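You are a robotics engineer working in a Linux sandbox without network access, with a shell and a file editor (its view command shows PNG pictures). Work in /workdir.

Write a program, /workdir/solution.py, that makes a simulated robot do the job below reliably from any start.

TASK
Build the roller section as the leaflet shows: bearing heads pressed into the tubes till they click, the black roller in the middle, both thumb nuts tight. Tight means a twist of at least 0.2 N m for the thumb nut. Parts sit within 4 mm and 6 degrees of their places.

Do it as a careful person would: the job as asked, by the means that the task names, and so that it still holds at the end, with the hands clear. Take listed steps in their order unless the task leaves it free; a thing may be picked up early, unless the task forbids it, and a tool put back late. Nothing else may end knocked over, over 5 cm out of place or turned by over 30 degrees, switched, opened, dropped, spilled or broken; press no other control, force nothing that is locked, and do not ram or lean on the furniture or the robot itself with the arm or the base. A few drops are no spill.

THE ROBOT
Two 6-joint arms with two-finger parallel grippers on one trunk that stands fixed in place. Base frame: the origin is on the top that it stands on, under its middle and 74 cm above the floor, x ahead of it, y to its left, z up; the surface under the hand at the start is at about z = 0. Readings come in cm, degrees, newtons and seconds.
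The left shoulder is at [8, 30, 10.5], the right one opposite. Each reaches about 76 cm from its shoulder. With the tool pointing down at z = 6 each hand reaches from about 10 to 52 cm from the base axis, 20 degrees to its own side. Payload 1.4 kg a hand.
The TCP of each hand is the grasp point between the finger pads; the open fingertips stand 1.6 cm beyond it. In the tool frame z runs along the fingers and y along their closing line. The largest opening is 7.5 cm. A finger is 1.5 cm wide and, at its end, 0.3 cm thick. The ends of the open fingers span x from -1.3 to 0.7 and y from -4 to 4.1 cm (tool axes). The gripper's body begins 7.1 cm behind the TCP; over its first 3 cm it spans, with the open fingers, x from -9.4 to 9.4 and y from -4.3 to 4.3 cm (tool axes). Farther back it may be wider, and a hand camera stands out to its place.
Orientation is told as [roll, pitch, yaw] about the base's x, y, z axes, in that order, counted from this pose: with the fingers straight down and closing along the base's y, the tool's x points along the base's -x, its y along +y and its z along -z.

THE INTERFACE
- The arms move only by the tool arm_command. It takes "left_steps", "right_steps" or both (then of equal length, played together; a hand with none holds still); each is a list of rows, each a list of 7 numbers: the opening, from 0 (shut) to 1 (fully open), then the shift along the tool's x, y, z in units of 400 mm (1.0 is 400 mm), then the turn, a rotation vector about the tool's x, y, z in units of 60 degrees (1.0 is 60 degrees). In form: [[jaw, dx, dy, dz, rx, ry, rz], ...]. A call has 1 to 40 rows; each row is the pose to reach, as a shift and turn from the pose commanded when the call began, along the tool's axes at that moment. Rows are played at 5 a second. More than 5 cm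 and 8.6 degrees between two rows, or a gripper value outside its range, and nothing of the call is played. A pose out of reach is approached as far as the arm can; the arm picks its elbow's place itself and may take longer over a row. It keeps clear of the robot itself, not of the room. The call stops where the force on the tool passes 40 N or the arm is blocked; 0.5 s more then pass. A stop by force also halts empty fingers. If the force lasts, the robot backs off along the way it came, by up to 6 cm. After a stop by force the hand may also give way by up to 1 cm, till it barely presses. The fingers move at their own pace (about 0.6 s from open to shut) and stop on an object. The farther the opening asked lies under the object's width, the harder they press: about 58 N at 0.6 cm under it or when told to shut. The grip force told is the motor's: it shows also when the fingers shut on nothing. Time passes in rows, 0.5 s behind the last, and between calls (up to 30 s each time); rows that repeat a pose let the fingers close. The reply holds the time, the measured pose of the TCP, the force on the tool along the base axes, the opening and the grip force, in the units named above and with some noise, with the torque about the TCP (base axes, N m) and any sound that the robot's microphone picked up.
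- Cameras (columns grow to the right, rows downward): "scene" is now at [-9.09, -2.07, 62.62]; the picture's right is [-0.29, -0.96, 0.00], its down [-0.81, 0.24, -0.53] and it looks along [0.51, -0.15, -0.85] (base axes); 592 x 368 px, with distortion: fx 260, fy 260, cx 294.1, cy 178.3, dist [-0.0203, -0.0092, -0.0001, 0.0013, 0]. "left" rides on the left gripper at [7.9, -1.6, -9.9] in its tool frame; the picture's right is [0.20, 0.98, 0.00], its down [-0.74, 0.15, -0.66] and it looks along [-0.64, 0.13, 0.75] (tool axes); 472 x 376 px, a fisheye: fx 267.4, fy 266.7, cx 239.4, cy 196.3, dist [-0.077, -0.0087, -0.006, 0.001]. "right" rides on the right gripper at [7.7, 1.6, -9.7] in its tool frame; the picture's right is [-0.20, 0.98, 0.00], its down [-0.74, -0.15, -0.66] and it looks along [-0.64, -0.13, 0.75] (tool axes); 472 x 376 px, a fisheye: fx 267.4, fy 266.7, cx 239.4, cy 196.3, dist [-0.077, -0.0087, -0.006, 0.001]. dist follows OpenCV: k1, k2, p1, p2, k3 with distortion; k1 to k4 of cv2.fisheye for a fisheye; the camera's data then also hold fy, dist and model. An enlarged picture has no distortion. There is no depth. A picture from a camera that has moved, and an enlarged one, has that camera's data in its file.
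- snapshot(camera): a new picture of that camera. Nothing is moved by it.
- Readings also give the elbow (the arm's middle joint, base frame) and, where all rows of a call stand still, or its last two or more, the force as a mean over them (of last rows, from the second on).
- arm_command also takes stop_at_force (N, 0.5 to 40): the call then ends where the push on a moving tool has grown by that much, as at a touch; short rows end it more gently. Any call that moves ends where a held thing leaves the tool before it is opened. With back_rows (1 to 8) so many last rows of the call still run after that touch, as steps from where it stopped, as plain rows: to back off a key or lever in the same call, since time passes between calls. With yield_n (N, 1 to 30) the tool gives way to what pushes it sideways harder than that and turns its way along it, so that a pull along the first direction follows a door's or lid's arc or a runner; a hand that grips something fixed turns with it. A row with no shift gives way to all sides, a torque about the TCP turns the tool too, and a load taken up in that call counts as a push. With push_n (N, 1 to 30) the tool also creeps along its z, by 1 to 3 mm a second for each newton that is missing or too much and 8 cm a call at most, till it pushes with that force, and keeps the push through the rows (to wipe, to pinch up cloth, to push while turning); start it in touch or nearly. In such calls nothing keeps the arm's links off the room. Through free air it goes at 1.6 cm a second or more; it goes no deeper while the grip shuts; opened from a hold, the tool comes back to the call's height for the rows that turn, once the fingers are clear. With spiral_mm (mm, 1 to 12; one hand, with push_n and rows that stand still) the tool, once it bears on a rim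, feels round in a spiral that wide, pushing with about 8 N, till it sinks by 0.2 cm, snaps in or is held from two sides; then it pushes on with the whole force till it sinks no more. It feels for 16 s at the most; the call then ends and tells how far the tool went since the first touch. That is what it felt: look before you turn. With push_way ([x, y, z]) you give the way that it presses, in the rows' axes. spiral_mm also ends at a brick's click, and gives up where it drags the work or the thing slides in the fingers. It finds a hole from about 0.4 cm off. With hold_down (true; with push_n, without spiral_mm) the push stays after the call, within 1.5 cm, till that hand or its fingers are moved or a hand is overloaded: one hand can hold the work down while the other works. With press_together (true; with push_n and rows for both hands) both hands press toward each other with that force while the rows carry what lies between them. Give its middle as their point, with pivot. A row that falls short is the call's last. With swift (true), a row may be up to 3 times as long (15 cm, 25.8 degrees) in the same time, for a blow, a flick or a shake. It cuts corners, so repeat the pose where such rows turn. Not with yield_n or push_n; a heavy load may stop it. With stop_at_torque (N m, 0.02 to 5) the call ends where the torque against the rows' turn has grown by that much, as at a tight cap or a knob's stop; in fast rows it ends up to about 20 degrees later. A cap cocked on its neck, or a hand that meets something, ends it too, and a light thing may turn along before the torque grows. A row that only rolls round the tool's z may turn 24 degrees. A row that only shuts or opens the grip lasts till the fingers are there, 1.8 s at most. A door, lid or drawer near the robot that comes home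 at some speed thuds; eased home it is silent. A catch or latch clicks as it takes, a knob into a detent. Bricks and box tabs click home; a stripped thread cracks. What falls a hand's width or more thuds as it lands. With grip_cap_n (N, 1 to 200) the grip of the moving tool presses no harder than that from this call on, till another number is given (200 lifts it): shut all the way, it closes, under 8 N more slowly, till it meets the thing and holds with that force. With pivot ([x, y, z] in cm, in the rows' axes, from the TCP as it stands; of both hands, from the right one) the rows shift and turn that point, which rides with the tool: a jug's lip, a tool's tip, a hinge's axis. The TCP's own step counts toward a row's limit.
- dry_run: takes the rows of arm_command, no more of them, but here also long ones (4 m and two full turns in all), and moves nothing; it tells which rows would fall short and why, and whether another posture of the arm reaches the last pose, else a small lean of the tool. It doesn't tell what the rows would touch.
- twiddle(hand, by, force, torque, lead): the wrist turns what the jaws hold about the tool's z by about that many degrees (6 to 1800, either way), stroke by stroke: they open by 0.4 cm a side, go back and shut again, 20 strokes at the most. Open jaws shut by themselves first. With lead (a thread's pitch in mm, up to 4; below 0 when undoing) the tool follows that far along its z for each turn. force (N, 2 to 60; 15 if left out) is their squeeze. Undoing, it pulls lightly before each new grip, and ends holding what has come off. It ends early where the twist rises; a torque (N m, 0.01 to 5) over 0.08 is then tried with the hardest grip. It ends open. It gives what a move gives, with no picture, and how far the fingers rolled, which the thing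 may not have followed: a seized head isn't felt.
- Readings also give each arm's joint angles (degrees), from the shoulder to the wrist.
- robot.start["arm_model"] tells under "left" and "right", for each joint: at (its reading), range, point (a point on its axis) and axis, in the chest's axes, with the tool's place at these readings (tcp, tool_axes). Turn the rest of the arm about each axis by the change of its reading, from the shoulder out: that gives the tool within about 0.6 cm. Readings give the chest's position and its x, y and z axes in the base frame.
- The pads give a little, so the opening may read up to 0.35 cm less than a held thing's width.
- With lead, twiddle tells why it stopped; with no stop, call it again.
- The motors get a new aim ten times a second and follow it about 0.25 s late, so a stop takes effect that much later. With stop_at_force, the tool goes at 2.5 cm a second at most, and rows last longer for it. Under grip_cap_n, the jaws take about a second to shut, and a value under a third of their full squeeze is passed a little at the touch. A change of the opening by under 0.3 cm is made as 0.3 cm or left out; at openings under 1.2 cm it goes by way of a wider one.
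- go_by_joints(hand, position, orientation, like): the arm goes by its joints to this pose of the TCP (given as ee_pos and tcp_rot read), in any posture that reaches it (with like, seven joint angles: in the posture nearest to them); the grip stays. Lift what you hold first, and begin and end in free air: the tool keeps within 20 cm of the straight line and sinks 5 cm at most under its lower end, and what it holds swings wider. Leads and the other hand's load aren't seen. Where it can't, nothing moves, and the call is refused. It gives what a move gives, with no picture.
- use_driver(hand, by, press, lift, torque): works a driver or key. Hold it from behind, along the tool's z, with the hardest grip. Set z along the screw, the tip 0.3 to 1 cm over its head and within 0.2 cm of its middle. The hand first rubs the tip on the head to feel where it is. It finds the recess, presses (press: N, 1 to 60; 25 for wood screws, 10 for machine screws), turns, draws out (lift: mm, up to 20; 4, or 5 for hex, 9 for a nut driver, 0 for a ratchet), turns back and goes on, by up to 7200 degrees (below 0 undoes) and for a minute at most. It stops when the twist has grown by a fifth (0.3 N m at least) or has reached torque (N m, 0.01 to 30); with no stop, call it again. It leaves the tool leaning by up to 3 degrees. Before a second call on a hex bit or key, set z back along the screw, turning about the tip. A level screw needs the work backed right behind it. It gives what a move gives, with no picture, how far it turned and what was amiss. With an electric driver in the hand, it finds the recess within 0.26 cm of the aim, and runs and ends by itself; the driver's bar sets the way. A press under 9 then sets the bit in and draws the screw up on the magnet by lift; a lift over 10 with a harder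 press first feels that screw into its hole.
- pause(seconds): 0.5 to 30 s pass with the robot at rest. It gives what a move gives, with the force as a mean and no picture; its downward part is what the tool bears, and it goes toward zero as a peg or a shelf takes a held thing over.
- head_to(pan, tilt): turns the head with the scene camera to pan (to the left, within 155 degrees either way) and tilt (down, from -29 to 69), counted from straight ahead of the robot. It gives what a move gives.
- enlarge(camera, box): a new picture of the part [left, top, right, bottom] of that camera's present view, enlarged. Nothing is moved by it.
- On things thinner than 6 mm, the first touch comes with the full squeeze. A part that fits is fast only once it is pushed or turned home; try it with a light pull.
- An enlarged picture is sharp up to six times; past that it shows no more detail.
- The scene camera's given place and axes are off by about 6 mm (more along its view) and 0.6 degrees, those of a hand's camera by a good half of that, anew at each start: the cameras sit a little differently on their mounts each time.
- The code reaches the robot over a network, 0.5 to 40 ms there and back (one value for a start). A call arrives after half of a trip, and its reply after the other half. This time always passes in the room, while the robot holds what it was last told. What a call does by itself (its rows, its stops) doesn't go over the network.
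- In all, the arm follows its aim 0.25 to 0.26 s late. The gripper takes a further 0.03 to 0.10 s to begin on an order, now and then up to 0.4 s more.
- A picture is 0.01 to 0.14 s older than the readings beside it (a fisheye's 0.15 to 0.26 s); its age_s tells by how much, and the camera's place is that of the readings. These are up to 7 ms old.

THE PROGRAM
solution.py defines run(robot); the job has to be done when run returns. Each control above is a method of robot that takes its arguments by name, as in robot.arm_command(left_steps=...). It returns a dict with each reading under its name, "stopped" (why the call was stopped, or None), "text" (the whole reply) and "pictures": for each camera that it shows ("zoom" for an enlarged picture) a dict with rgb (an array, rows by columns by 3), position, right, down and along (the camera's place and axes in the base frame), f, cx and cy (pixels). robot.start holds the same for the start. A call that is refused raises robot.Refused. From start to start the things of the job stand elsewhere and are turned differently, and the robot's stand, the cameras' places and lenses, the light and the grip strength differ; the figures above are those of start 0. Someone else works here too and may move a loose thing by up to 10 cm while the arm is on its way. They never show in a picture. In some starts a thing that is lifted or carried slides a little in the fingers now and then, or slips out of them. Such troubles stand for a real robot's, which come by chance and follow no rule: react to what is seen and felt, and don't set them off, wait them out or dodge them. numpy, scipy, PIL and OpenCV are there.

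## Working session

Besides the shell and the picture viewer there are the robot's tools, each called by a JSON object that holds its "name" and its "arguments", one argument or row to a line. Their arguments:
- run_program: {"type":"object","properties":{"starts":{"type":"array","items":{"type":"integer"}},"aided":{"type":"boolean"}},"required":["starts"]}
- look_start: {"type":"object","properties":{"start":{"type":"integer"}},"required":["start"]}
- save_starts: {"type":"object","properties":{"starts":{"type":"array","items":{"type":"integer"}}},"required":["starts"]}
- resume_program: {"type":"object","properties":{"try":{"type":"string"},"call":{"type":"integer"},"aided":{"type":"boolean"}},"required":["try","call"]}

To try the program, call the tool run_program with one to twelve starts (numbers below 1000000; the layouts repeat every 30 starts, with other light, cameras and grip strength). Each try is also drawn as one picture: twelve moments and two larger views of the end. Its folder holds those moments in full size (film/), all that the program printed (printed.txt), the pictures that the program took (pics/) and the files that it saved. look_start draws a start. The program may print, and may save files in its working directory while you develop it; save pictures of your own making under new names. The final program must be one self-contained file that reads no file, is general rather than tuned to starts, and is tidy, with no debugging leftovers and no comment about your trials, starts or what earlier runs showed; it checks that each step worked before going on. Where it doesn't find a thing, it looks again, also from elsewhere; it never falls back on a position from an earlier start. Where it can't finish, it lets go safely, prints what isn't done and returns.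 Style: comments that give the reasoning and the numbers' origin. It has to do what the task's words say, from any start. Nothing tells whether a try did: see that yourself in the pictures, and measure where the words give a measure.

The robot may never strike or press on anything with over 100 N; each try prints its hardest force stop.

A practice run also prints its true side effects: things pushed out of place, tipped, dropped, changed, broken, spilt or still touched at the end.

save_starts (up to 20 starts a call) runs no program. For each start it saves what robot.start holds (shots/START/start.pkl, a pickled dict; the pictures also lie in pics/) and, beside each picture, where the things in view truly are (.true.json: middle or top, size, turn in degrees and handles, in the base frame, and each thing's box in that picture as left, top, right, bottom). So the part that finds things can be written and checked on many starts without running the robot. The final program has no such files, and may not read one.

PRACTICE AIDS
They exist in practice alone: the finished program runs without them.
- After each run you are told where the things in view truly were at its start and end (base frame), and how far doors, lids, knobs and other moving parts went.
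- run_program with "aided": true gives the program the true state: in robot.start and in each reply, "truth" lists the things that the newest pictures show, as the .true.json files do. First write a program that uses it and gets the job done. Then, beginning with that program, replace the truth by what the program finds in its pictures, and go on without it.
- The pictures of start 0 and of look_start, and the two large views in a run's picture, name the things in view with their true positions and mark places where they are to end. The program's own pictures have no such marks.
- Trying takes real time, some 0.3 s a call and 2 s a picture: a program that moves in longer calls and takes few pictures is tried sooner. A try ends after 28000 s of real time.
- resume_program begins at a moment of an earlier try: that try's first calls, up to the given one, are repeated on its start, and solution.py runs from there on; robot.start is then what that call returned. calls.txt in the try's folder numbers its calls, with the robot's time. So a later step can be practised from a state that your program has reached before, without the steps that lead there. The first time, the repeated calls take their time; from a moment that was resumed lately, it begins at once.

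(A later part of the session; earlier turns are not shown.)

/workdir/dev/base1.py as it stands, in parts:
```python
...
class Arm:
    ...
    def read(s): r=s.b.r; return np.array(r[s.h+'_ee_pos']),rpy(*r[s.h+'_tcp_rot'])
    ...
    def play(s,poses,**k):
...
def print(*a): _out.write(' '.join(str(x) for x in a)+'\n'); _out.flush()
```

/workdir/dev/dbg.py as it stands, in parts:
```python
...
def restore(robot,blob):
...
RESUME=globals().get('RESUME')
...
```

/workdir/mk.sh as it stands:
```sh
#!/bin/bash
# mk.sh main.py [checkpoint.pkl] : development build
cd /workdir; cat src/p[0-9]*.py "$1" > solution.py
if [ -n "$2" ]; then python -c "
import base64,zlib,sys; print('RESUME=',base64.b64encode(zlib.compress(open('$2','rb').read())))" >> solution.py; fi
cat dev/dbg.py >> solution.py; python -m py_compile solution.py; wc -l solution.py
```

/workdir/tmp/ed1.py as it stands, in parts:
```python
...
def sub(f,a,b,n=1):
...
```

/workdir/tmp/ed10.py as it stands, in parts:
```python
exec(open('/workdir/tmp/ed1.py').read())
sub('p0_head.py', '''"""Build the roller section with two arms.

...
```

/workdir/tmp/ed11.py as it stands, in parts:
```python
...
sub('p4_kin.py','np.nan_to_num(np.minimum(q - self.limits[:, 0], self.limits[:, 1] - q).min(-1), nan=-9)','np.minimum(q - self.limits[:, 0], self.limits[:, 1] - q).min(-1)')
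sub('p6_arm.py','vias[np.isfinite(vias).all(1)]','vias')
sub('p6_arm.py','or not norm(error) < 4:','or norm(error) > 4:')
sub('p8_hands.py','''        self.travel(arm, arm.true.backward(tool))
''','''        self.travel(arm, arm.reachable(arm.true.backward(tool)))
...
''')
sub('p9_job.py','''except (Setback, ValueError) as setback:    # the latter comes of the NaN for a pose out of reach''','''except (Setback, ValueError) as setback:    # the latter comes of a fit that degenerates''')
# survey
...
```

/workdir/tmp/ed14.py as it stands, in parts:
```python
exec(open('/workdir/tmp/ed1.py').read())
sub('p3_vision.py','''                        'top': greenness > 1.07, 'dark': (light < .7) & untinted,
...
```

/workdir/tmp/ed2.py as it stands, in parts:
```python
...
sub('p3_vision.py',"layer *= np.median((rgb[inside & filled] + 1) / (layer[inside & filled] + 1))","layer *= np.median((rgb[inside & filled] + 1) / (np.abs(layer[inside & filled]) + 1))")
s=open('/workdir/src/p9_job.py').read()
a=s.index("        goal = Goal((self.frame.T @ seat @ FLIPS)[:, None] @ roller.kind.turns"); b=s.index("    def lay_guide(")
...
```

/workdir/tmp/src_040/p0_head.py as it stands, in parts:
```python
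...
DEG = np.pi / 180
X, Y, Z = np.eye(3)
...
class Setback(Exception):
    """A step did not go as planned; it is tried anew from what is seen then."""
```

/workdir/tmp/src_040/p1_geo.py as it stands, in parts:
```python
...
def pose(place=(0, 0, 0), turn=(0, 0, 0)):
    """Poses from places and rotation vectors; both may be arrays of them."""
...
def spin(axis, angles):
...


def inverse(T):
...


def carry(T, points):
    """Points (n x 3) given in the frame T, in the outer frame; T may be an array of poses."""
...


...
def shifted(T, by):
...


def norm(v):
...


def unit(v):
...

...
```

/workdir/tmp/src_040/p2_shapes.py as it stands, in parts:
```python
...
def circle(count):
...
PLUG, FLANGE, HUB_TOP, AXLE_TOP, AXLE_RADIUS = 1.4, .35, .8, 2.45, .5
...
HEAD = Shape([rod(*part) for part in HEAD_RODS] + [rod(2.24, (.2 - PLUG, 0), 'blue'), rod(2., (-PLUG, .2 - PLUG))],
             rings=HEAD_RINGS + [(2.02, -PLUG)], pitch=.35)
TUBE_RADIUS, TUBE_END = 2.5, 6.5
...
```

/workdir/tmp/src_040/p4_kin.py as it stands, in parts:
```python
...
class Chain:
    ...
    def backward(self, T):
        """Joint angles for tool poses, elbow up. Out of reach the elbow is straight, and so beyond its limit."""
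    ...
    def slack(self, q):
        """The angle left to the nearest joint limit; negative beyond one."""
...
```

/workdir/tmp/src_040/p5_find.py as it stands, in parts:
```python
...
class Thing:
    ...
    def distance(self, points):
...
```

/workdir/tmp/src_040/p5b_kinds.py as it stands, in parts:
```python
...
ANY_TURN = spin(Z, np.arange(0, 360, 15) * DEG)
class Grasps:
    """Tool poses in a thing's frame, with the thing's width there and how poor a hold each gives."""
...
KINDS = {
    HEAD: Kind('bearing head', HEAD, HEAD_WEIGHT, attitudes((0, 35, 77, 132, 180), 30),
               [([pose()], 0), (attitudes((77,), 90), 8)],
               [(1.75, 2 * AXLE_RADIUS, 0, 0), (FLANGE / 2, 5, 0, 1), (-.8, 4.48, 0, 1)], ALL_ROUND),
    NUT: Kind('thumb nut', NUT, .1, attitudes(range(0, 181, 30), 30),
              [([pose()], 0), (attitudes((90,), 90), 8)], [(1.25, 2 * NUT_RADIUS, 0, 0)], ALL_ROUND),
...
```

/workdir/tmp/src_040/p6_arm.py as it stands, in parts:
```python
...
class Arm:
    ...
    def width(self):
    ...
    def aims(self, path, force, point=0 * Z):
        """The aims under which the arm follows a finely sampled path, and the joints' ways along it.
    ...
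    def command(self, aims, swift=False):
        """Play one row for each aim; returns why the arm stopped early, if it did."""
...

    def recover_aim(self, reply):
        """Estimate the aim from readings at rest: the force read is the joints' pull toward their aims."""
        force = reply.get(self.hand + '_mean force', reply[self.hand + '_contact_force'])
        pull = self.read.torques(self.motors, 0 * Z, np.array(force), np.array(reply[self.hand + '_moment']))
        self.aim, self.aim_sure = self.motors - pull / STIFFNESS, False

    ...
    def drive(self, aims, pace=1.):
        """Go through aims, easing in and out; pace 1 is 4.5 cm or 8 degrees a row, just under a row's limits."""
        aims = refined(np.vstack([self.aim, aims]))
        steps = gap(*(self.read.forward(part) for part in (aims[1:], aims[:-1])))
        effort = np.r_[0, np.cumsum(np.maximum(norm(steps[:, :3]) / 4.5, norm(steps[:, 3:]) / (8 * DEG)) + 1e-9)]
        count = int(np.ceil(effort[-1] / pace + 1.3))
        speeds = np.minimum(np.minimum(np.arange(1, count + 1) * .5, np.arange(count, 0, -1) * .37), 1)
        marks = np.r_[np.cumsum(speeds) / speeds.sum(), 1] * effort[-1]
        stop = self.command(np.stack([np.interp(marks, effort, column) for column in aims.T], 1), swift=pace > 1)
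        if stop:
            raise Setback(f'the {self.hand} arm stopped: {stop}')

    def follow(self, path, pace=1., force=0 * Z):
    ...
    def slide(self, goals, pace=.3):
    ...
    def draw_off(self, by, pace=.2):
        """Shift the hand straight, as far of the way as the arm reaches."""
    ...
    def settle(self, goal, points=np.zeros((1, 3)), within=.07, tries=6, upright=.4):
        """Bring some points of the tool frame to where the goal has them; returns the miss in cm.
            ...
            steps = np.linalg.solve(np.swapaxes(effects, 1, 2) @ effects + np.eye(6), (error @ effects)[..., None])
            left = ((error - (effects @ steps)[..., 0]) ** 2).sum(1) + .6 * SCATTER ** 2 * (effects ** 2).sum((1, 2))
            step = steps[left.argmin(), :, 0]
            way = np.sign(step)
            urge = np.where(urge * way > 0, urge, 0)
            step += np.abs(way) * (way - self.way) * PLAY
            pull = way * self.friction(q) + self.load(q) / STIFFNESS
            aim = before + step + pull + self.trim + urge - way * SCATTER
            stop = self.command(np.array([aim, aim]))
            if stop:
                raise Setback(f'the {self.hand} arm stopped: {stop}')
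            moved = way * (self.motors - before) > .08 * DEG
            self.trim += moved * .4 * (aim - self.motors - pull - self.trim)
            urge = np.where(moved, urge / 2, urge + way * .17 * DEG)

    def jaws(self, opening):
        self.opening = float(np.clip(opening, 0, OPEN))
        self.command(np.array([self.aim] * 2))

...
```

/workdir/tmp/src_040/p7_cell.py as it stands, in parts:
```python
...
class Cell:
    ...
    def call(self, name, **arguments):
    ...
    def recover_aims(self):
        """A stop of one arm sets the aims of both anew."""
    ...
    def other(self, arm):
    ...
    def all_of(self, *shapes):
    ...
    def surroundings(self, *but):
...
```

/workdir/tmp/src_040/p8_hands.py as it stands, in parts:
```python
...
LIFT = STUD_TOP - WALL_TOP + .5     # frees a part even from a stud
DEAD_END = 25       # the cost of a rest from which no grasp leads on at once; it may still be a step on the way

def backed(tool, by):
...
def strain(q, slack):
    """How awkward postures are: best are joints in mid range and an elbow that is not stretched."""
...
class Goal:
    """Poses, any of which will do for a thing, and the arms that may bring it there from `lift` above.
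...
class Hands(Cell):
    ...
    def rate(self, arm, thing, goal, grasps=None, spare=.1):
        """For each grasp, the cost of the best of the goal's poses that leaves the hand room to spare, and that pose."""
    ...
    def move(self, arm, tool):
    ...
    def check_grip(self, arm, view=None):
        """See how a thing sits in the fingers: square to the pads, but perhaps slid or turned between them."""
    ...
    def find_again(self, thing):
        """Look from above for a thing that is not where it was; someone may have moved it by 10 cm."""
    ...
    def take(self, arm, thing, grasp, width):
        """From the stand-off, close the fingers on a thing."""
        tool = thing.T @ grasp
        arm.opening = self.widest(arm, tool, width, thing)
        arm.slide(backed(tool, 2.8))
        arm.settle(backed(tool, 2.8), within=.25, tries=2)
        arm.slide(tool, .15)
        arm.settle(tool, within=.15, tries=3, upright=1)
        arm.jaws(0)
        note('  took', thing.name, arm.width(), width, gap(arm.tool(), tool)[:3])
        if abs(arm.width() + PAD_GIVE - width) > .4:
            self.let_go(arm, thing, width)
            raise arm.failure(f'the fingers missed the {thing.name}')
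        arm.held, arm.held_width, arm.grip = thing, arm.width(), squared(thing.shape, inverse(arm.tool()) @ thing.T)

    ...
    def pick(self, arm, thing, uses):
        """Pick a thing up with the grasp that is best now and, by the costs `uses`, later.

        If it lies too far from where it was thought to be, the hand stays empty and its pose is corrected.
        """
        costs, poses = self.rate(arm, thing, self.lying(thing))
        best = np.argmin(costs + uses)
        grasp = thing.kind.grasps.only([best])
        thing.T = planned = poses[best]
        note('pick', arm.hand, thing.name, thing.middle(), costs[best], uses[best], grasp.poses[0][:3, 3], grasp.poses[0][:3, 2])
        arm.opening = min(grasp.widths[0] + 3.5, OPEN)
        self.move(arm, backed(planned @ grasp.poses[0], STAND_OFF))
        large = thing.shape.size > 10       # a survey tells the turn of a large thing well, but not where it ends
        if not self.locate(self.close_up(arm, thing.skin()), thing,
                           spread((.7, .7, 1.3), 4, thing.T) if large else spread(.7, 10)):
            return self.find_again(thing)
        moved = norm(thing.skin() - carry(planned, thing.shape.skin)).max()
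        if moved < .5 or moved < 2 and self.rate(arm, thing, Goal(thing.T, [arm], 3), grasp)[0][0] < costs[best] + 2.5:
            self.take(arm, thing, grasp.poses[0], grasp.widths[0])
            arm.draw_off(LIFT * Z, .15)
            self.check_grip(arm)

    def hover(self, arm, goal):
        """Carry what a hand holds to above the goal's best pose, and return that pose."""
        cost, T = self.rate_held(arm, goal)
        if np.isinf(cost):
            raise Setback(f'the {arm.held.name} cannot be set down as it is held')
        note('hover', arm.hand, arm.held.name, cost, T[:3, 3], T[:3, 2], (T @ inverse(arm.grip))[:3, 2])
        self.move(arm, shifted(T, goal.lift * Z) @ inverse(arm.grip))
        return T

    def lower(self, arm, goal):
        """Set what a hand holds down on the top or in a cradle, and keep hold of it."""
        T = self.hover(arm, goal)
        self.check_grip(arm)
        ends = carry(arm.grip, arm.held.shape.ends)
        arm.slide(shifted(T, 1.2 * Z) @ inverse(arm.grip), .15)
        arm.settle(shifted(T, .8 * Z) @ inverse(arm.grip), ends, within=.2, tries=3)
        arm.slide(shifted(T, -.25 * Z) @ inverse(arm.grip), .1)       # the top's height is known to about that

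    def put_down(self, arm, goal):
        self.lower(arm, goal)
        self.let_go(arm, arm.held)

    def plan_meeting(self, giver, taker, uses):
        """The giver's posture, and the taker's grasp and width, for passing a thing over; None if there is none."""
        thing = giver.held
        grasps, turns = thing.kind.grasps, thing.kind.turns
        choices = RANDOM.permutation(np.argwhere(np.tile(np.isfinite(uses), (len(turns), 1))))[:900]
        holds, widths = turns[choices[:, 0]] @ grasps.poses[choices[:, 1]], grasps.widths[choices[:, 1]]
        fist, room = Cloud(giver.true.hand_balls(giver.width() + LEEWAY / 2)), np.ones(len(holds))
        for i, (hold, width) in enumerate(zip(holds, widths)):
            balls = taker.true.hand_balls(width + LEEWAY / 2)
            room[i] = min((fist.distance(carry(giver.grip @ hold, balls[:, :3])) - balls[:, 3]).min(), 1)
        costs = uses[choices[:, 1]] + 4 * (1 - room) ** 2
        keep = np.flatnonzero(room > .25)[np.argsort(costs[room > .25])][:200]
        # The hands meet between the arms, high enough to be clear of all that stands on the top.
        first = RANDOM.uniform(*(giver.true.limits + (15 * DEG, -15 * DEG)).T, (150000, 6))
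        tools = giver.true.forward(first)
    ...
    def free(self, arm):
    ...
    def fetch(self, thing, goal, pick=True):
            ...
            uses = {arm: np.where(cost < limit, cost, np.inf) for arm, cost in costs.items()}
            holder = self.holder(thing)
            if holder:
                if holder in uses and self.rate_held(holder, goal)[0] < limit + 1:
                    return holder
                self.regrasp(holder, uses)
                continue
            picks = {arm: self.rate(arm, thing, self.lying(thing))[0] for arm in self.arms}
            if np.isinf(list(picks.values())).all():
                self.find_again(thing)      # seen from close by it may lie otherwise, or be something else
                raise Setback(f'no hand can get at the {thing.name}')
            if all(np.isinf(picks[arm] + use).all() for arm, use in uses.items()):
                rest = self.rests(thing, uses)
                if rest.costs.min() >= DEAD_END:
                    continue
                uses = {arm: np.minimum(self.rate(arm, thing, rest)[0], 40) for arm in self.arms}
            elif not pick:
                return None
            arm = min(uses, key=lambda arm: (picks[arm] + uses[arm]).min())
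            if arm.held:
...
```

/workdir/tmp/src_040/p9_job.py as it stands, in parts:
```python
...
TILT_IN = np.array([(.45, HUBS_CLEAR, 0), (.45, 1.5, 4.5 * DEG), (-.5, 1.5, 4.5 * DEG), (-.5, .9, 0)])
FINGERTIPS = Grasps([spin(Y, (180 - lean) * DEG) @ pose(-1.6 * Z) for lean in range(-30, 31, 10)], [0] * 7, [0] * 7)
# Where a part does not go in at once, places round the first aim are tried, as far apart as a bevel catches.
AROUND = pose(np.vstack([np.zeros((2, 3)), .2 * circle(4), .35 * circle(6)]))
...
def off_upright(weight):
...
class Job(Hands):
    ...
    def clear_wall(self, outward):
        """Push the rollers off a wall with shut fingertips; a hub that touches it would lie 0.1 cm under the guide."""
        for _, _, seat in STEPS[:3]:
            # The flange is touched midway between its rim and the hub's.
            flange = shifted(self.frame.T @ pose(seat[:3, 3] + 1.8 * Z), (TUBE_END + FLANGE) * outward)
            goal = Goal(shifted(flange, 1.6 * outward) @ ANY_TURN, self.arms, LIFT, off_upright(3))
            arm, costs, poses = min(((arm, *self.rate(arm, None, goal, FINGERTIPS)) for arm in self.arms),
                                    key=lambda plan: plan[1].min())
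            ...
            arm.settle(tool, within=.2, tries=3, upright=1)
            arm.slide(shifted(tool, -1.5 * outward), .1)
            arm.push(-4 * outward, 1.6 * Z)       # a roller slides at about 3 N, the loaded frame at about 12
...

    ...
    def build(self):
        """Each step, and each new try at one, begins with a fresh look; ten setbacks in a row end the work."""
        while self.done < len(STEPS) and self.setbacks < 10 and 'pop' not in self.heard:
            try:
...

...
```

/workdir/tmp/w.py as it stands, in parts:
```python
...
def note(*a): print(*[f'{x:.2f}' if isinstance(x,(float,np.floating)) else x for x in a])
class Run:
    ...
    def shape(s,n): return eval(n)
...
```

View /workdir/tmp/g.png

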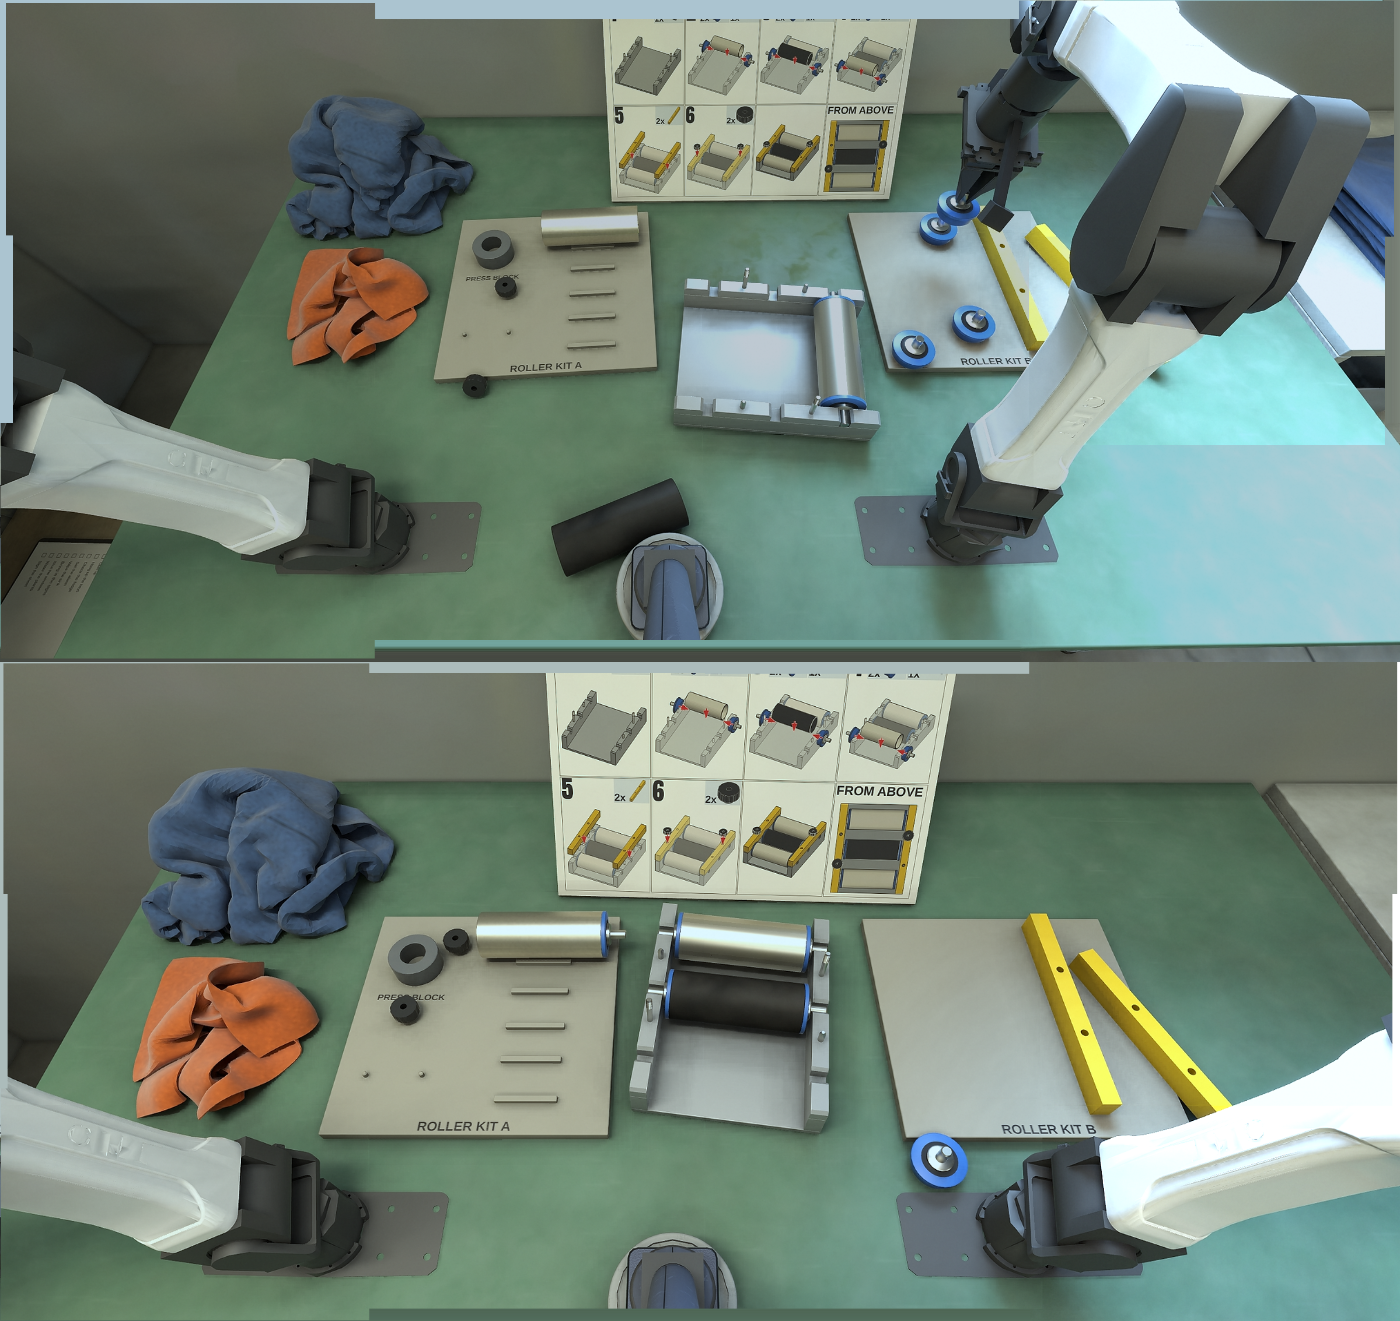

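```bash
cd /workdir; cat tmp/ed1.py; grep -n "class Thing" -A48 src/p3_vision.py src/p5_find.py | head -80; cat tmp/p1.py; cat tmp/fake.py | head -70
```

```text
import re
def sub(f,a,b,n=1):
    p=f'/workdir/src/{f}'; s=open(p).read(); assert s.count(a)>=1,(f,a); assert n==0 or s.count(a)==n,(f,a,s.count(a)); open(p,'w').write(s.replace(a,b))
src/p5_find.py:3:class Thing:
src/p5_find.py-4-    def __init__(self, shape, T):
src/p5_find.py-5-        self.shape, self.T = shape, T
src/p5_find.py-6-        self.cradles = []       # of a board: where tubes can lie on it, in its own frame
src/p5_find.py-7-
src/p5_find.py-8-    @property
src/p5_find.py-9-    def kind(self):
src/p5_find.py-10-        return KINDS.get(self.shape)
src/p5_find.py-11-
src/p5_find.py-12-    @property
src/p5_find.py-13-    def name(self):
src/p5_find.py-14-        return self.kind.name if self.kind else 'frame'
src/p5_find.py-15-
src/p5_find.py-16-    def distance(self, points):
src/p5_find.py-17-        return self.shape.distance(carry(inverse(self.T), points))
src/p5_find.py-18-
src/p5_find.py-19-    def bounds(self):
src/p5_find.py-20-        middle, half = self.middle(), np.abs(self.T[:3, :3]) @ (self.shape.high - self.shape.low) / 2
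src/p5_find.py-21-        return middle - half, middle + half
src/p5_find.py-22-
src/p5_find.py-23-    def skin(self):
src/p5_find.py-24-        return carry(self.T, self.shape.skin)
src/p5_find.py-25-
src/p5_find.py-26-    def sunk(self, other):
src/p5_find.py-27-        """Whether it lies deeper in another thing than an error of sight explains."""
src/p5_find.py-28-        return other.distance(np.vstack([self.skin(), self.middle()])).min() < -.7
src/p5_find.py-29-
src/p5_find.py-30-    def middle(self):
src/p5_find.py-31-        return carry(self.T, self.shape.middle[None])[0]
src/p5_find.py-32-
src/p5_find.py-33-
src/p5_find.py-34-GRID_STEP = .25     # about 3 px of the survey
src/p5_find.py-35-GRID = np.stack(np.meshgrid(np.arange(-10, 70, GRID_STEP), np.arange(-85, 70, GRID_STEP), indexing='ij'), -1)
src/p5_find.py-36-TOP_AREA = np.array([(2, -68), (57, 52)])      # the part of the top that is searched
src/p5_find.py-37-
src/p5_find.py-38-
src/p5_find.py-39-def attitudes(tilts, step, turn=360, rolls=(0,)):
src/p5_find.py-40-    """Orientations in which a thing may lie: its z axis tilted and turned about the vertical, in degrees."""
src/p5_find.py-41-    return [spin(Z, yaw * DEG) @ spin(Y, tilt * DEG) @ spin(Z, roll * DEG) for tilt in tilts for roll in rolls
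src/p5_find.py-42-            for yaw in (np.arange(0, turn, step) if tilt % 180 else [0])]
src/p5_find.py-43-
src/p5_find.py-44-
src/p5_find.py-45-def resting(shape, attitude, place, floor):
src/p5_find.py-46-    """The pose with the shape's middle over a place and its lowest point on a floor."""
src/p5_find.py-47-    points = carry(attitude, np.vstack([shape.points, shape.skin]))
src/p5_find.py-48-    middle = carry(attitude, shape.middle[None])[0]
src/p5_find.py-49-    return shifted(attitude, np.r_[place[:2] - middle[:2], floor - points[:, 2].min()])
src/p5_find.py-50-
src/p5_find.py-51-
exec(open('/workdir/tmp/w.py').read())
import io
def load(path):
    class U(pickle.Unpickler):
        def persistent_load(s,k): return None if k=='robot' else eval(k)
        def find_class(s,m,n): return globals()[n] if isinstance(globals().get(n),type) and not m.startswith(('numpy','scipy')) else super().find_class(m,n)
    return U(open(path,'rb')).load()
for _k,_l in (('STEEL',STEEL),('BLACK',BLACK)):
    for _i,_s in enumerate(_l): _s.key=f'{_k}[{_i}]'
def true_error(*a): return ''
exec(open('/workdir/tmp/w.py').read())
import traceback
VERB=len(sys.argv)==2; LOG=[]
_note=note
def note(*a):
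    if a[0] in("pick","hover","hand over","plans","strokes","prod"): LOG.append(a)
    if VERB and 'settle' not in str(a[0]) and 'sight' not in str(a[0]): _note(f'[{F.t:.0f}]',*a)
def true_error(*a): return ''
def checkpoint(*a): pass
class Fake:
    Refused=KeyError
    def __init__(s,start):
        s.start=start; s.r=dict(start,stopped=None,text=''); s.t=0; s.n=0
    def put(s,a,q):
        T=a.read.forward(q); s.r=dict(s.r); s.r[a.hand+'_ee_pos']=T[:3,3]; s.r[a.hand+'_tcp_rot']=Rotation.from_matrix(T[:3,:3]*(-1,1,-1)).as_euler('xyz',degrees=True); s.r['heard']=''
    def arm_command(s,left_steps=None,right_steps=None,**k):
        a=c.left if left_steps else c.right; rows=np.array(left_steps or right_steps); s.t+=.5+.2*len(rows); s.n+=1
        T=a.read.forward(a.aim)@pose(rows[-1,1:4]*40,rows[-1,4:]*60*DEG); q=a.read.backward(T); q=q-a.load(q)/STIFFNESS
        if not s.pushing: s.put(a,q)
        w=rows[-1,0]*OPEN; s.r[a.hand+'_grip_width']=w if w>0 else s.w.get(a.hand,0)-.15 if a.held or sys._getframe(3).f_code.co_name=='jaws' else 0
        if s.pushing: s.r=dict(s.r,heard='snap')
        return s.r
    pushing=False; w={}
    def go_by_joints(s,**k): return s.r
    def pause(s,seconds): s.t+=1; return s.r
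FRICTION*=0; LOAD_FRICTION*=0; SAG*=0; PLAY[:]=1e-7
_take=Hands.take
def take(s,arm,thing,grasp,width): F.w[arm.hand]=width; _take(s,arm,thing,grasp,width)
Hands.take=take
_push=Arm.push
def push(s,*a,**k):
    F.pushing=True; r=_push(s,*a,**k); F.pushing=False; return r
Arm.push=push
Cell.sight=lambda s,view,thing,cov,enough=0: Sight(thing.T,cov,1,1,99)
def lay_nut(s,shape,seat):
    tip = s.frame.T @ shifted(seat, (STUD_TOP - GUIDE_TOP) * Z)
    goal = Goal(tip @ KINDS[shape].turns, s.arms, 1.6, off_upright(6))
    arm = s.fetch(s.handiest(shape, goal), goal); T=s.hover(arm, goal); LOG.append(('pick',arm.hand,'deg',0,angle(arm.tool()[:3,2],-Z)/DEG))
    s.press_on(arm,shifted(T,-.6*Z),T,shape.ends); return arm
Job.lay_nut=lay_nut
def stroke(s,arm,path,drags):
    arm.follow(path[:3]); s.held=None; return 2,True
Job.stroke=stroke
_ps=Job.plan_strokes
def ps(s,nut,T,arms):
    for a in arms: F.w[a.hand]=2.62
    return _ps(s,nut,T,arms)
Job.plan_strokes=ps
def look(s,arm,box=None): F.t+=1; return 1
Cell.look=look
def build(s):
    global c,F
    F=Fake(pickle.load(open(f'/workdir/shots/{s}/start.pkl','rb'))); c=Job(F); th=[]
    for a in c.arms: a.true.foot=nudged(a.read.foot,np.array([.5,0,0,0,-1*DEG,0]))
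    for t in truth(s):
        if 'size' not in t: continue
        sh,T=tpose(t)
        if sh is None or any(x.shape is sh and norm(x.T[:3,3]-T[:3,3])<1 for x in th): continue
        if t['tilt']>5 and sh in(HEAD,NUT,GUIDE):
            m=np.array(t['centre']); ax=Z if sh is not GUIDE or t['tilt']<45 else None
            axis=spin(Z,RANDOM.uniform(0,6.3))[:3,0] if sh is not GUIDE else T[:3,2] if t['tilt']>45 else T[:3,1]
            T=pose(m)@spin(axis,t['tilt']*DEG)@pose(-m)@T
        th.append(Thing(sh,T))
    c.frame=[t for t in th if t.shape is FRAME][0]
    if c.frame.T[:3,0]@(1,-.3,0)<0: c.frame.T=c.frame.T@spin(Z,np.pi)
    B=[t for t in th if t.shape is BLACK[0]][0].T[:3,3]*(1,1,0); o=B-(29.9,14,0)
    th=[t for t in th if t.shape is not BOARD]+[Thing(BOARD,pose(o+(37.3,19.8,0))),Thing(BOARD,pose(o+(37.5,-35.5,0))),Thing(BLOCK,pose(o+(43,28,1.2))),Thing(LEAFLET,pose(o+(54.8,-8,0),LEAFLET_LEAN*DEG*Y))]
    c.things=th; c.missing=[]; c.leaflet=th.pop(); [c.note_cradle(t) for t in th if t.shape in(STEEL[0],BLACK[0])]
    inv=pickle.load(open('/workdir/tmp/inv0.pkl','rb')); c.clutter=[Cloud(b+np.r_[o,0]) for b in inv['clutter']]
    g=np.array([(x,y,0,9.) for x in range(8,50,2) for y in range(-40,40,2)]); c.bare=g
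```

```bash
cd /workdir; cat > tmp/e41.py <<'E'
exec(open('/workdir/tmp/ed1.py').read())
sub('p0_head.py','''is tried anew from what is seen then."""
''','''is tried anew from what is seen then."""


class Shortfall(Setback):
    """A move ended early, out of reach or held back by the guard that keeps the robot clear of itself."""
''')
sub('p5_find.py','''in its own frame

''','''in its own frame
        self.tries = 0          # how often in a row a hand has set out to pick it up

''')
sub('p6_arm.py','''    def recover_aim(self, reply):''','''    def play(self, aims, swift=False):
        stop = self.command(aims, swift)
        if stop:
            raise (Shortfall if stop == 'fell short' else Setback)(f'the {self.hand} arm stopped: {stop}')

    def recover_aim(self, reply):''')
sub('p6_arm.py','''        stop = self.command(np.stack([np.interp(marks, effort, column) for column in aims.T], 1), swift=pace > 1)
        if stop:
            raise Setback(f'the {self.hand} arm stopped: {stop}')
''','''        self.play(np.stack([np.interp(marks, effort, column) for column in aims.T], 1), swift=pace > 1)
''')
sub('p6_arm.py','''            stop = self.command(np.array([aim, aim]))
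            if stop:
                raise Setback(f'the {self.hand} arm stopped: {stop}')
''','''            self.play(np.array([aim, aim]))
''')
sub('p6_arm.py','''    def jaws(self, opening):''','''    def approach(self, goal, pace, **settling):
        """Slide to a pose and settle there. Beside the robot's body, as near as its guard allows has to do."""
        with suppress(Shortfall):
            self.slide(goal, pace)
        with suppress(Shortfall):
            self.settle(goal, **settling)

    def jaws(self, opening):''')
sub('p8_hands.py','''        arm.slide(backed(tool, 2.8))
        arm.settle(backed(tool, 2.8), within=.25, tries=2)
        arm.slide(tool, .15)
        arm.settle(tool, within=.15, tries=3, upright=1)
''','''        arm.approach(backed(tool, 2.8), .3, within=.25, tries=2)
        arm.approach(tool, .15, within=.15, tries=3, upright=1)
''')
sub('p8_hands.py','''        thing.T = planned = poses[best]
''','''        thing.T = planned = poses[best]
        thing.tries += 1
''')
sub('p8_hands.py','''            self.take(arm, thing, grasp.poses[0], grasp.widths[0])
            arm.draw_off(LIFT * Z, .15)
            self.check_grip(arm)
''','''            self.take(arm, thing, grasp.poses[0], grasp.widths[0])
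            thing.tries = 0
            arm.draw_off(LIFT * Z, .15)
            self.check_grip(arm)

    def reach_down(self, places, drawback, costs=0):
        """Lower shut fingertips to the best of some places, to push from there; returns the arm and its tool's pose."""
        goal = Goal(pose(places)[:, None] @ ANY_TURN, self.arms, LIFT, drawback, costs=np.c_[costs])
        arm, costs, poses = min(((arm, *self.rate(arm, None, goal, FINGERTIPS)) for arm in self.arms),
                                key=lambda plan: plan[1].min())
        if np.isinf(costs.min()):
            raise Setback('no hand can get into place to push')
        tool = (poses @ FINGERTIPS.poses)[costs.argmin()]
        note('prod', arm.hand, costs.min(), tool[:3, 3], tool[:3, 2], tool[:3, 1])
        self.free(arm)
        arm.opening = 0
        self.move(arm, shifted(tool, LIFT * Z))
        arm.approach(tool, .2, within=.2, tries=3, upright=1)
        return arm, tool

    def dislodge(self, thing):
        """Push a thing that the fingers do not get round into the open; a long one along itself, lest it roll."""
        skin, middle, axis, others = thing.skin(), thing.middle(), thing.T[:3, 2], self.surroundings(thing)
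        ways = unit(np.outer((1, -1), axis * (X + Y))) if thing.shape.size > 10 and abs(axis[2]) < .5 else circle(24)
        track = skin + np.arange(SHOVE + 1)[:, None, None, None] * ways[:, None]
        room = np.min([other.distance(track.reshape(-1, 3)) for other in others], 0).reshape(track.shape[:-1])
        costs = np.where(room.min((0, 2)) > min(room[0].min(), 0) - .5, -4 * np.minimum(room[-1], 4).mean(1), np.inf)
        places = middle - ways * (((middle - skin) @ ways.T).max(0)[:, None] + SHOVE_GAP)
        places[:, 2] = skin[:, 2].min() + .9

        def shoved(tools):
            way = unit((middle - (tools @ inverse(FINGERTIPS.poses[0]))[..., :3, 3]) * (X + Y))
            return shifted(tools, (SHOVE_GAP + SHOVE) * way)

        def drawback(arm, q, tools):
            ends = arm.true.backward(shoved(tools))
            return strain(ends, arm.true.slack(ends)) + 10 * (1 - arm.room(ends, others, 0, far=1))

        thing.tries = 0
        arm, tool = self.reach_down(places, drawback, costs)
        arm.slide(shoved(tool), .1)
        arm.draw_off(LIFT * Z)
''')
sub('p8_hands.py','''            if np.isinf(list(picks.values())).all():
                self.find_again(thing)      # seen from close by it may lie otherwise, or be something else
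                raise Setback(f'no hand can get at the {thing.name}')
''','''            if thing.tries >= 3 or np.isinf(list(picks.values())).all():
                self.find_again(thing)      # seen from close by it may lie otherwise, or be something else
                thing.tries += 1
                if thing.tries > 3:
                    self.dislodge(thing)
                raise Setback(f'no hand could get at the {thing.name}')
''')
sub('p8_hands.py','''DEAD_END = 25 ''','''SHOVE, SHOVE_GAP = 6, 1.6   # a wedged part is pushed this far, by fingertips that come down this far from it
FINGERTIPS = Grasps([spin(Y, (180 - lean) * DEG) @ pose(-1.6 * Z) for lean in range(-30, 31, 10)], [0] * 7, [0] * 7)
DEAD_END = 25 ''')
sub('p9_job.py','''FINGERTIPS = Grasps([spin(Y, (180 - lean) * DEG) @ pose(-1.6 * Z) for lean in range(-30, 31, 10)], [0] * 7, [0] * 7)
''','')
s=open('/workdir/src/p9_job.py').read()
a=s.index("            flange = shifted(self.frame.T @ pose(seat"); b=s.index("            arm.slide(shifted(tool, -1.5 * outward), .1)")
s=s[:a]+'''            place = carry(self.frame.T, seat[None, :3, 3] + 1.8 * Z) + (TUBE_END + FLANGE + SHOVE_GAP) * outward
            arm, tool = self.reach_down(place, off_upright(3))
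'''+s[b:]
s=s.replace("shifted(tool, -1.5 * outward)","shifted(tool, (.1 - SHOVE_GAP) * outward)").replace("ten setbacks in a row","14 setbacks in a row").replace("self.setbacks < 10","self.setbacks < 14")
open('/workdir/src/p9_job.py','w').write(s)
sub('p8_hands.py','''way = unit((middle - (tools @ inverse(FINGERTIPS.poses[0]))[..., :3, 3]) * (X + Y))''','''way = unit((middle - carry(tools, 1.6 * Z[None])[..., 0, :]) * (X + Y))''')
E
python tmp/e41.py; grep -n "class Goal" -A12 src/p8_hands.py; python -c "
import numpy as np; print(np.c_[0], np.c_[np.arange(3)].shape)"; cat tmp/w.py
```

```text
31:class Goal:
32-    """Poses, any of which will do for a thing, and the arms that may bring it there from `lift` above.
33-
34-    `drawback(arm, q, tools)` is a further cost of doing the work in some postures.
35-    """
36-
37-    def __init__(self, poses, arms, lift, drawback=None, in_the_way=(), costs=0):
38-        self.poses, self.arms, self.lift = poses.reshape(-1, 4, 4), arms, lift
39-        self.drawback, self.in_the_way = drawback, list(in_the_way)
40-        self.costs = np.broadcast_to(costs, poses.shape[:-2]).ravel()
41-
42-
43-class Hands(Cell):
[[0]] (3, 1)
import sys,pickle,json,time,glob
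for f in sorted(glob.glob('/workdir/src/p[0-9]*.py')): exec(compile(open(f).read(),f,'exec'))
src=open('/workdir/tmp/v.py').read(); exec(src[src.index('np.set_print'):])
def note(*a): print(*[f'{x:.2f}' if isinstance(x,(float,np.floating)) else x for x in a])
class Run:
    def __init__(s,name):
        s.dir=glob.glob(f'/workdir/runs/{name}*')[0] if not glob.glob(f'/workdir/runs/{name}') else f'/workdir/runs/{name}'; d=pickle.load(open(s.dir+'/dbg.pkl','rb')); s.__dict__.update(d); s.start=int(s.dir.split('start')[1].split('_')[0])
    def picture(s,i):
        p=dict(s.views[i][0]); n=p['rgb']
        f=s.dir+'/'+n if isinstance(n,str) else sorted((f for f in glob.glob(f'{s.dir}/pics/*.png') if '/000_' not in f),key=lambda f:int(f.split('/')[-1].split('_')[0]))[n-1]
        p['rgb']=cv2.imread(f)[...,::-1].copy(); return p
    def view(s,i): return View(s.picture(i),*s.views[i][1:])
    def start_reply(s):
        r=dict(s.log[0][2]); r['pictures']={c:dict(p,rgb=np.zeros(p['rgb'],np.uint8)) for c,p in r['pictures'].items()}; return r
    def cell(s):
        class R: start=s.start_reply(); Refused=KeyError
        return Cell(R)
    def shape(s,n): return eval(n)
    def show(s,f,size=450,**k):
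        v=s.view(f['view']); return overlay(v,[(s.shape(f['shape']),f['T'])],others=[O(s.shape(n),T) for n,T in f['others'] if n],size=size,label=f"{f['n']} {f['shape']} {f['edges']:.2f} {f['colour']:.2f} {f['count']}",**k)
def tiles_of(d,first=0,n=8):
    fs=sorted(glob.glob(d+'/pics/*_zoom.png'),key=lambda f:int(f.split('/')[-1].split('_')[0]))[first:first+n]
    return [dict(json.load(open(f[:-3]+'json')),rgb=cv2.imread(f)[...,::-1].copy()) for f in fs]
def surveys(names):
    for name in names:
        d=f'/workdir/runs/{name}'; t=tiles_of(d); R=Run(name); yield R.start,View(stitched(t),camera_pose(t[0]),R.views[0][2])
SURVEYS=['013_start0','013_start2','013_start8','013_start14','013_start17','013_start18','012_start13']

def ASM(n): return Assembly([(FRAME,pose())]+[st[1:] for st in STEPS[:n]])
import re
def run_surveys(R):
    """(view index, last call before, steps done, frame pose)"""
    txt=open(R.dir+'/out.txt').read(); done=[(int(a),int(b)) for a,b in re.findall(r"\[(\d+)\|\d+\] CHECKPOINT done (\d)",txt)]
    fr=re.findall(r"\[(\d+)\|\d+\] frame [\d.]+ \[(.*?)\] \[(.*?)\]",txt); calls=[]; k=0
    for i,(n,a,r) in enumerate(R.log):
        if n=='enlarge' and a['camera']=='scene':
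            k+=1
            if k%8==0: calls.append(i)
    idx=[i for i,v in enumerate(R.views) if isinstance(v[0]['rgb'],str)]; out=[]
    for i,n in zip(idx,calls):
        f=[f for f in fr if int(f[0])<=n]; p,x=(np.array(a.split(),float) for a in f[-1][1:])
        out.append((i,n,max([0]+[b for a,b in done if a<n]),pose(p*(1,1,0),np.arctan2(x[1],x[0])*Z)))
    return out
```

```bash
cd /workdir; cat > dev/x15.py <<'E'
def run(robot):
    global checkpoint
    c=restore(robot,RESUME); c.__class__=Job; c.robot=robot; c.heard=''
    for t in c.things+c.decoys: t.tries=0
    for a in c.arms: a.held=None; a.opening=7.5
    c.call('pause',seconds=.5)
    if c.right.width()<1.2:
        head=min(c.all_of(HEAD),key=lambda t:norm(t.middle()-(39.33,-38.19,3))); G=KINDS[HEAD].grasps.poses
        g=G[(norm(G[:,:3,3]-(-.34,0,2.69))+norm(G[:,:3,2]-(.34,0,-.94))).argmin()]
        c.right.held,c.right.held_width,c.right.grip,c.right.opening=head,.86,inverse(g),0
    c.recover_aims(); c.setbacks=1
    def stop(job,label=''): note('CHECKPOINT',label); raise KeyboardInterrupt
    checkpoint=stop
    c.build()
E
./mk.sh dev/x15.py runs/040_start134/ck267.pkl; sed -n 297,303p runs/040_start134/calls.txt | cut -c1-200
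```

```text
2525 solution.py
297 510.1 s pause
298 510.1 s enlarge
299 513.5 s arm_command
300 514.6 s pause
301 515.8 s arm_command
302 517.0 s arm_command
303 519.3 s arm_command
```

{"name": "resume_program", "arguments": {
  "try": "040_start134",
  "call": 300
}}

```text
start 134: the program ran to its end; ended at 673 s after 98 calls; force stops 0; side effects: bed tube1 is still touched; picture: runs/042_start134/film.png
truly, at the start (base frame, cm): roller frame middle [25.7, -12.8, 4.4], turned 174.0 degrees; steel roller tube middle [46.0, 10.2, 3.7], turned 3.0 degrees; rubber roller tube middle [30.1, 9.4, 3.7], turned 3.0 degrees; steel roller tube middle [38.0, 9.8, 3.7], turned 3.0 degrees; side guide middle [38.0, -45.7, 2.4], turned -90.0 degrees; side guide middle [34.7, -55.8, 2.1], turned -68.0 degrees; bearing head middle [48.2, -30.9, 3.1], turned -180.0 degrees; bearing head middle [46.0, -38.5, 3.1], turned 90.0 degrees; bearing head middle [38.0, -30.7, 3.1], turned 90.0 degrees; bearing head middle [38.0, -38.5, 3.1], turned 90.0 degrees; bearing head middle [26.4, -30.0, 3.1], turned 138.0 degrees; bearing head middle [30.0, -38.5, 3.1], turned 90.0 degrees; thumb nut middle [23.0, 22.9, 1.3], turned 101.0 degrees; thumb nut middle [36.5, 21.0, 2.1], turned 7.0 degrees; orange wiper middle [35.2, 40.7, 1.9], its own corners [[25.3, 38.6, 2.6], [26.5, 46.3, 0.1], [45.1, 50.6, 0.1], [32.3, 36.2, 1.0]], 28% lying open; tube board middle [37.4, 15.3, 1.8], turned -87.0 degrees
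truly, at the end (base frame, cm): roller frame middle [25.7, -12.8, 4.4], turned 174.0 degrees; steel roller tube middle [46.0, 10.2, 3.7], turned 3.0 degrees; rubber roller tube middle [8.9, -2.7, 8.0], turned -92.0 degrees; steel roller tube middle [24.9, -20.2, 4.1], turned -96.0 degrees; side guide middle [38.0, -45.7, 2.4], turned -90.0 degrees; side guide middle [34.7, -55.8, 2.1], turned -68.0 degrees; bearing head middle [31.9, -20.9, 4.1], turned 84.0 degrees; bearing head middle [46.0, -38.5, 3.1], turned 90.0 degrees; bearing head middle [17.9, -19.5, 4.1], turned 84.0 degrees; bearing head middle [9.1, -2.9, 15.0], turned 178.0 degrees; bearing head middle [26.4, -30.0, 3.1], turned 137.0 degrees; bearing head middle [30.0, -38.5, 3.1], turned 90.0 degrees; thumb nut middle [36.5, 21.0, 2.1], turned 7.0 degrees; tube board middle [37.4, 15.3, 1.8], turned -87.0 degrees
the black roller: the left arm stopped: fell short
xt_step()
    ~~~~~~~~~~~~~~^^
  File "solution.py", line 2373, in next_step
    arm = {GUIDE: self.lay_guide, NUT: self.lay_nut}.get(shape, self.lay_roller)(shape, seat)
  File "solution.py", line 2212, in lay_roller
    self.press_head(roller)
    ~~~~~~~~~~~~~~~^^^^^^^^
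  File "solution.py", line 2194, in press_head
    checkpoint(self, 'pressed')
    ~~~~~~~~~~^^^^^^^^^^^^^^^^^
  File "solution.py", line 2443, in stop
    def stop(job,label=''): note('CHECKPOINT',label); raise KeyboardInterrupt
                                                      ^^^^^^^^^^^^^^^^^^^^^^^
KeyboardInterrupt
```

```bash
cd /workdir/runs/042_start134; grep -v "sight\|found" out.txt | cut -c1-200 | head -70
```

```text
[21|530] plans [8.31 7.43 7.   6.82 6.4  7.42 8.68 6.26 7.38 6.66] [[14.0, -3.0], [14.0, -7.0], [10.0, -5.0], [22.0, 3.0], [18.0, 3.0], [10.0, -9.0], [6.0, -9.0], [14.0, 3.0], [14.0, -11.0], [22.0, 7.
[21|530] pick left black tube [6.85 4.9  2.54] 4.75 3.55 [0. 0. 3.] [-0.94  0.   -0.34]
[25|551]    settle 0.14 [ 0.05 -0.12  0.09]
[26|553]   > arm_command left hand out of reach, approached as far as the arm can: row 5 (row 5: the arm would meet the robot's body; short by 0.4 cm and 0.0 degrees)
[27|554]    settle 0.56 [-0.02 -0.39 -0.41]
[28|554]   > arm_command left hand out of reach, approached as far as the arm can: row 1 (row 1: the arm would meet the robot's body; short by 0.7 cm and 1.0 degrees)
[30|557]   took black tube 4.96 5.00 [-0.02  0.37  0.38]
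[31|558]   > arm_command left hand out of reach, approached as far as the arm can: row 3 (row 3: the arm would meet the robot's body; short by 0.6 cm and 1.0 degrees)
[32|560] SETBACK the left arm stopped: fell short
[52|576] plans [8.33 6.88 7.45 6.93 6.82 6.05 6.41 8.69 7.4  6.13] [[14.0, -3.0], [10.0, -3.0], [14.0, -7.0], [10.0, -7.0], [22.0, 3.0], [14.0, 1.0], [18.0, 3.0], [6.0, -9.0], [14.0, -11.0], [10.0, 3.
[52|576] hover left black tube 7.06 [38.73 10.31  3.75] [-0.07  1.    0.01] [ 0.03 -0.33 -0.94]
[56|593]    settle 0.32 [ 0.29 -0.08 -0.21]
[57|594]    settle 0.18 [ 0.13 -0.08 -0.08]
[61|601] pick left black tube [38.68 10.35  3.72] 3.51 3.24 [0. 0. 3.] [ 0.98  0.   -0.17]
[65|611]    settle 0.05 [0.02 0.04 0.02]
[66|613]    settle 0.10 [-0.02 -0.07 -0.06]
[67|614]   took black tube 4.90 5.00 [-0.    0.07 -0.06]
[70|619] hover left black tube 2.79 [10.  -3.   6.5] [0. 0. 1.] [-0.49 -0.86 -0.18]
[75|632]    settle 0.32 [-0.   -0.2   0.07]
[76|633]    settle 0.36 [-0.02 -0.18  0.34]
[77|634]    settle 0.13 [-0.07 -0.01  0.18]
[79|638] hover right bearing head 3.73 [10.02 -3.03 12.96] [0. 0. 1.] [ 0.08  0.33 -0.94]
[82|646]    settle 0.23 [ 0.12 -0.08 -0.18]
[83|648]    settle 0.22 [-0.08  0.14  0.06]
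[84|649]    settle 0.10 [-0.06  0.05  0.02]
[85|650]    settle 0.08 [ 0.03 -0.01  0.03]
[86|651]    settle 0.04 [-0.01 -0.01  0.03]
[89|654]   descent bearing head [0.05 0.02 0.65] [-0.3, -0.4, 0.9]
[90|656]   push 10 [10.05 -3.19 13.22] [0.9, 2.4, 6.7] 0
[91|657]   > arm_command heard: snap
[91|657]   push 18 [10.11 -3.27 12.85] [1.8, 0.6, 20.6] 1
[98|673] CHECKPOINT pressed
[98|673] Traceback (most recent call last):
  File "solution.py", line 2522, in run
    try: _run(_Proxy(robot))
         ~~~~^^^^^^^^^^^^^^^
  File "solution.py", line 2445, in run
    c.build()
    ~~~~~~~^^
  File "solution.py", line 2397, in build
    self.next_step()
    ~~~~~~~~~~~~~~^^
  File "solution.py", line 2373, in next_step
    arm = {GUIDE: self.lay_guide, NUT: self.lay_nut}.get(shape, self.lay_roller)(shape, seat)
  File "solution.py", line 2212, in lay_roller
    self.press_head(roller)
    ~~~~~~~~~~~~~~~^^^^^^^^
  File "solution.py", line 2194, in press_head
    checkpoint(self, 'pressed')
    ~~~~~~~~~~^^^^^^^^^^^^^^^^^
  File "solution.py", line 2443, in stop
    def stop(job,label=''): note('CHECKPOINT',label); raise KeyboardInterrupt
                                                      ^^^^^^^^^^^^^^^^^^^^^^^
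KeyboardInterrupt

[98|673] real 233.18 cpu 30.16
```

```bash
cd /workdir; ./mk.sh dev/x15.py runs/040_start173/ck522.pkl
```

```text
2525 solution.py
```

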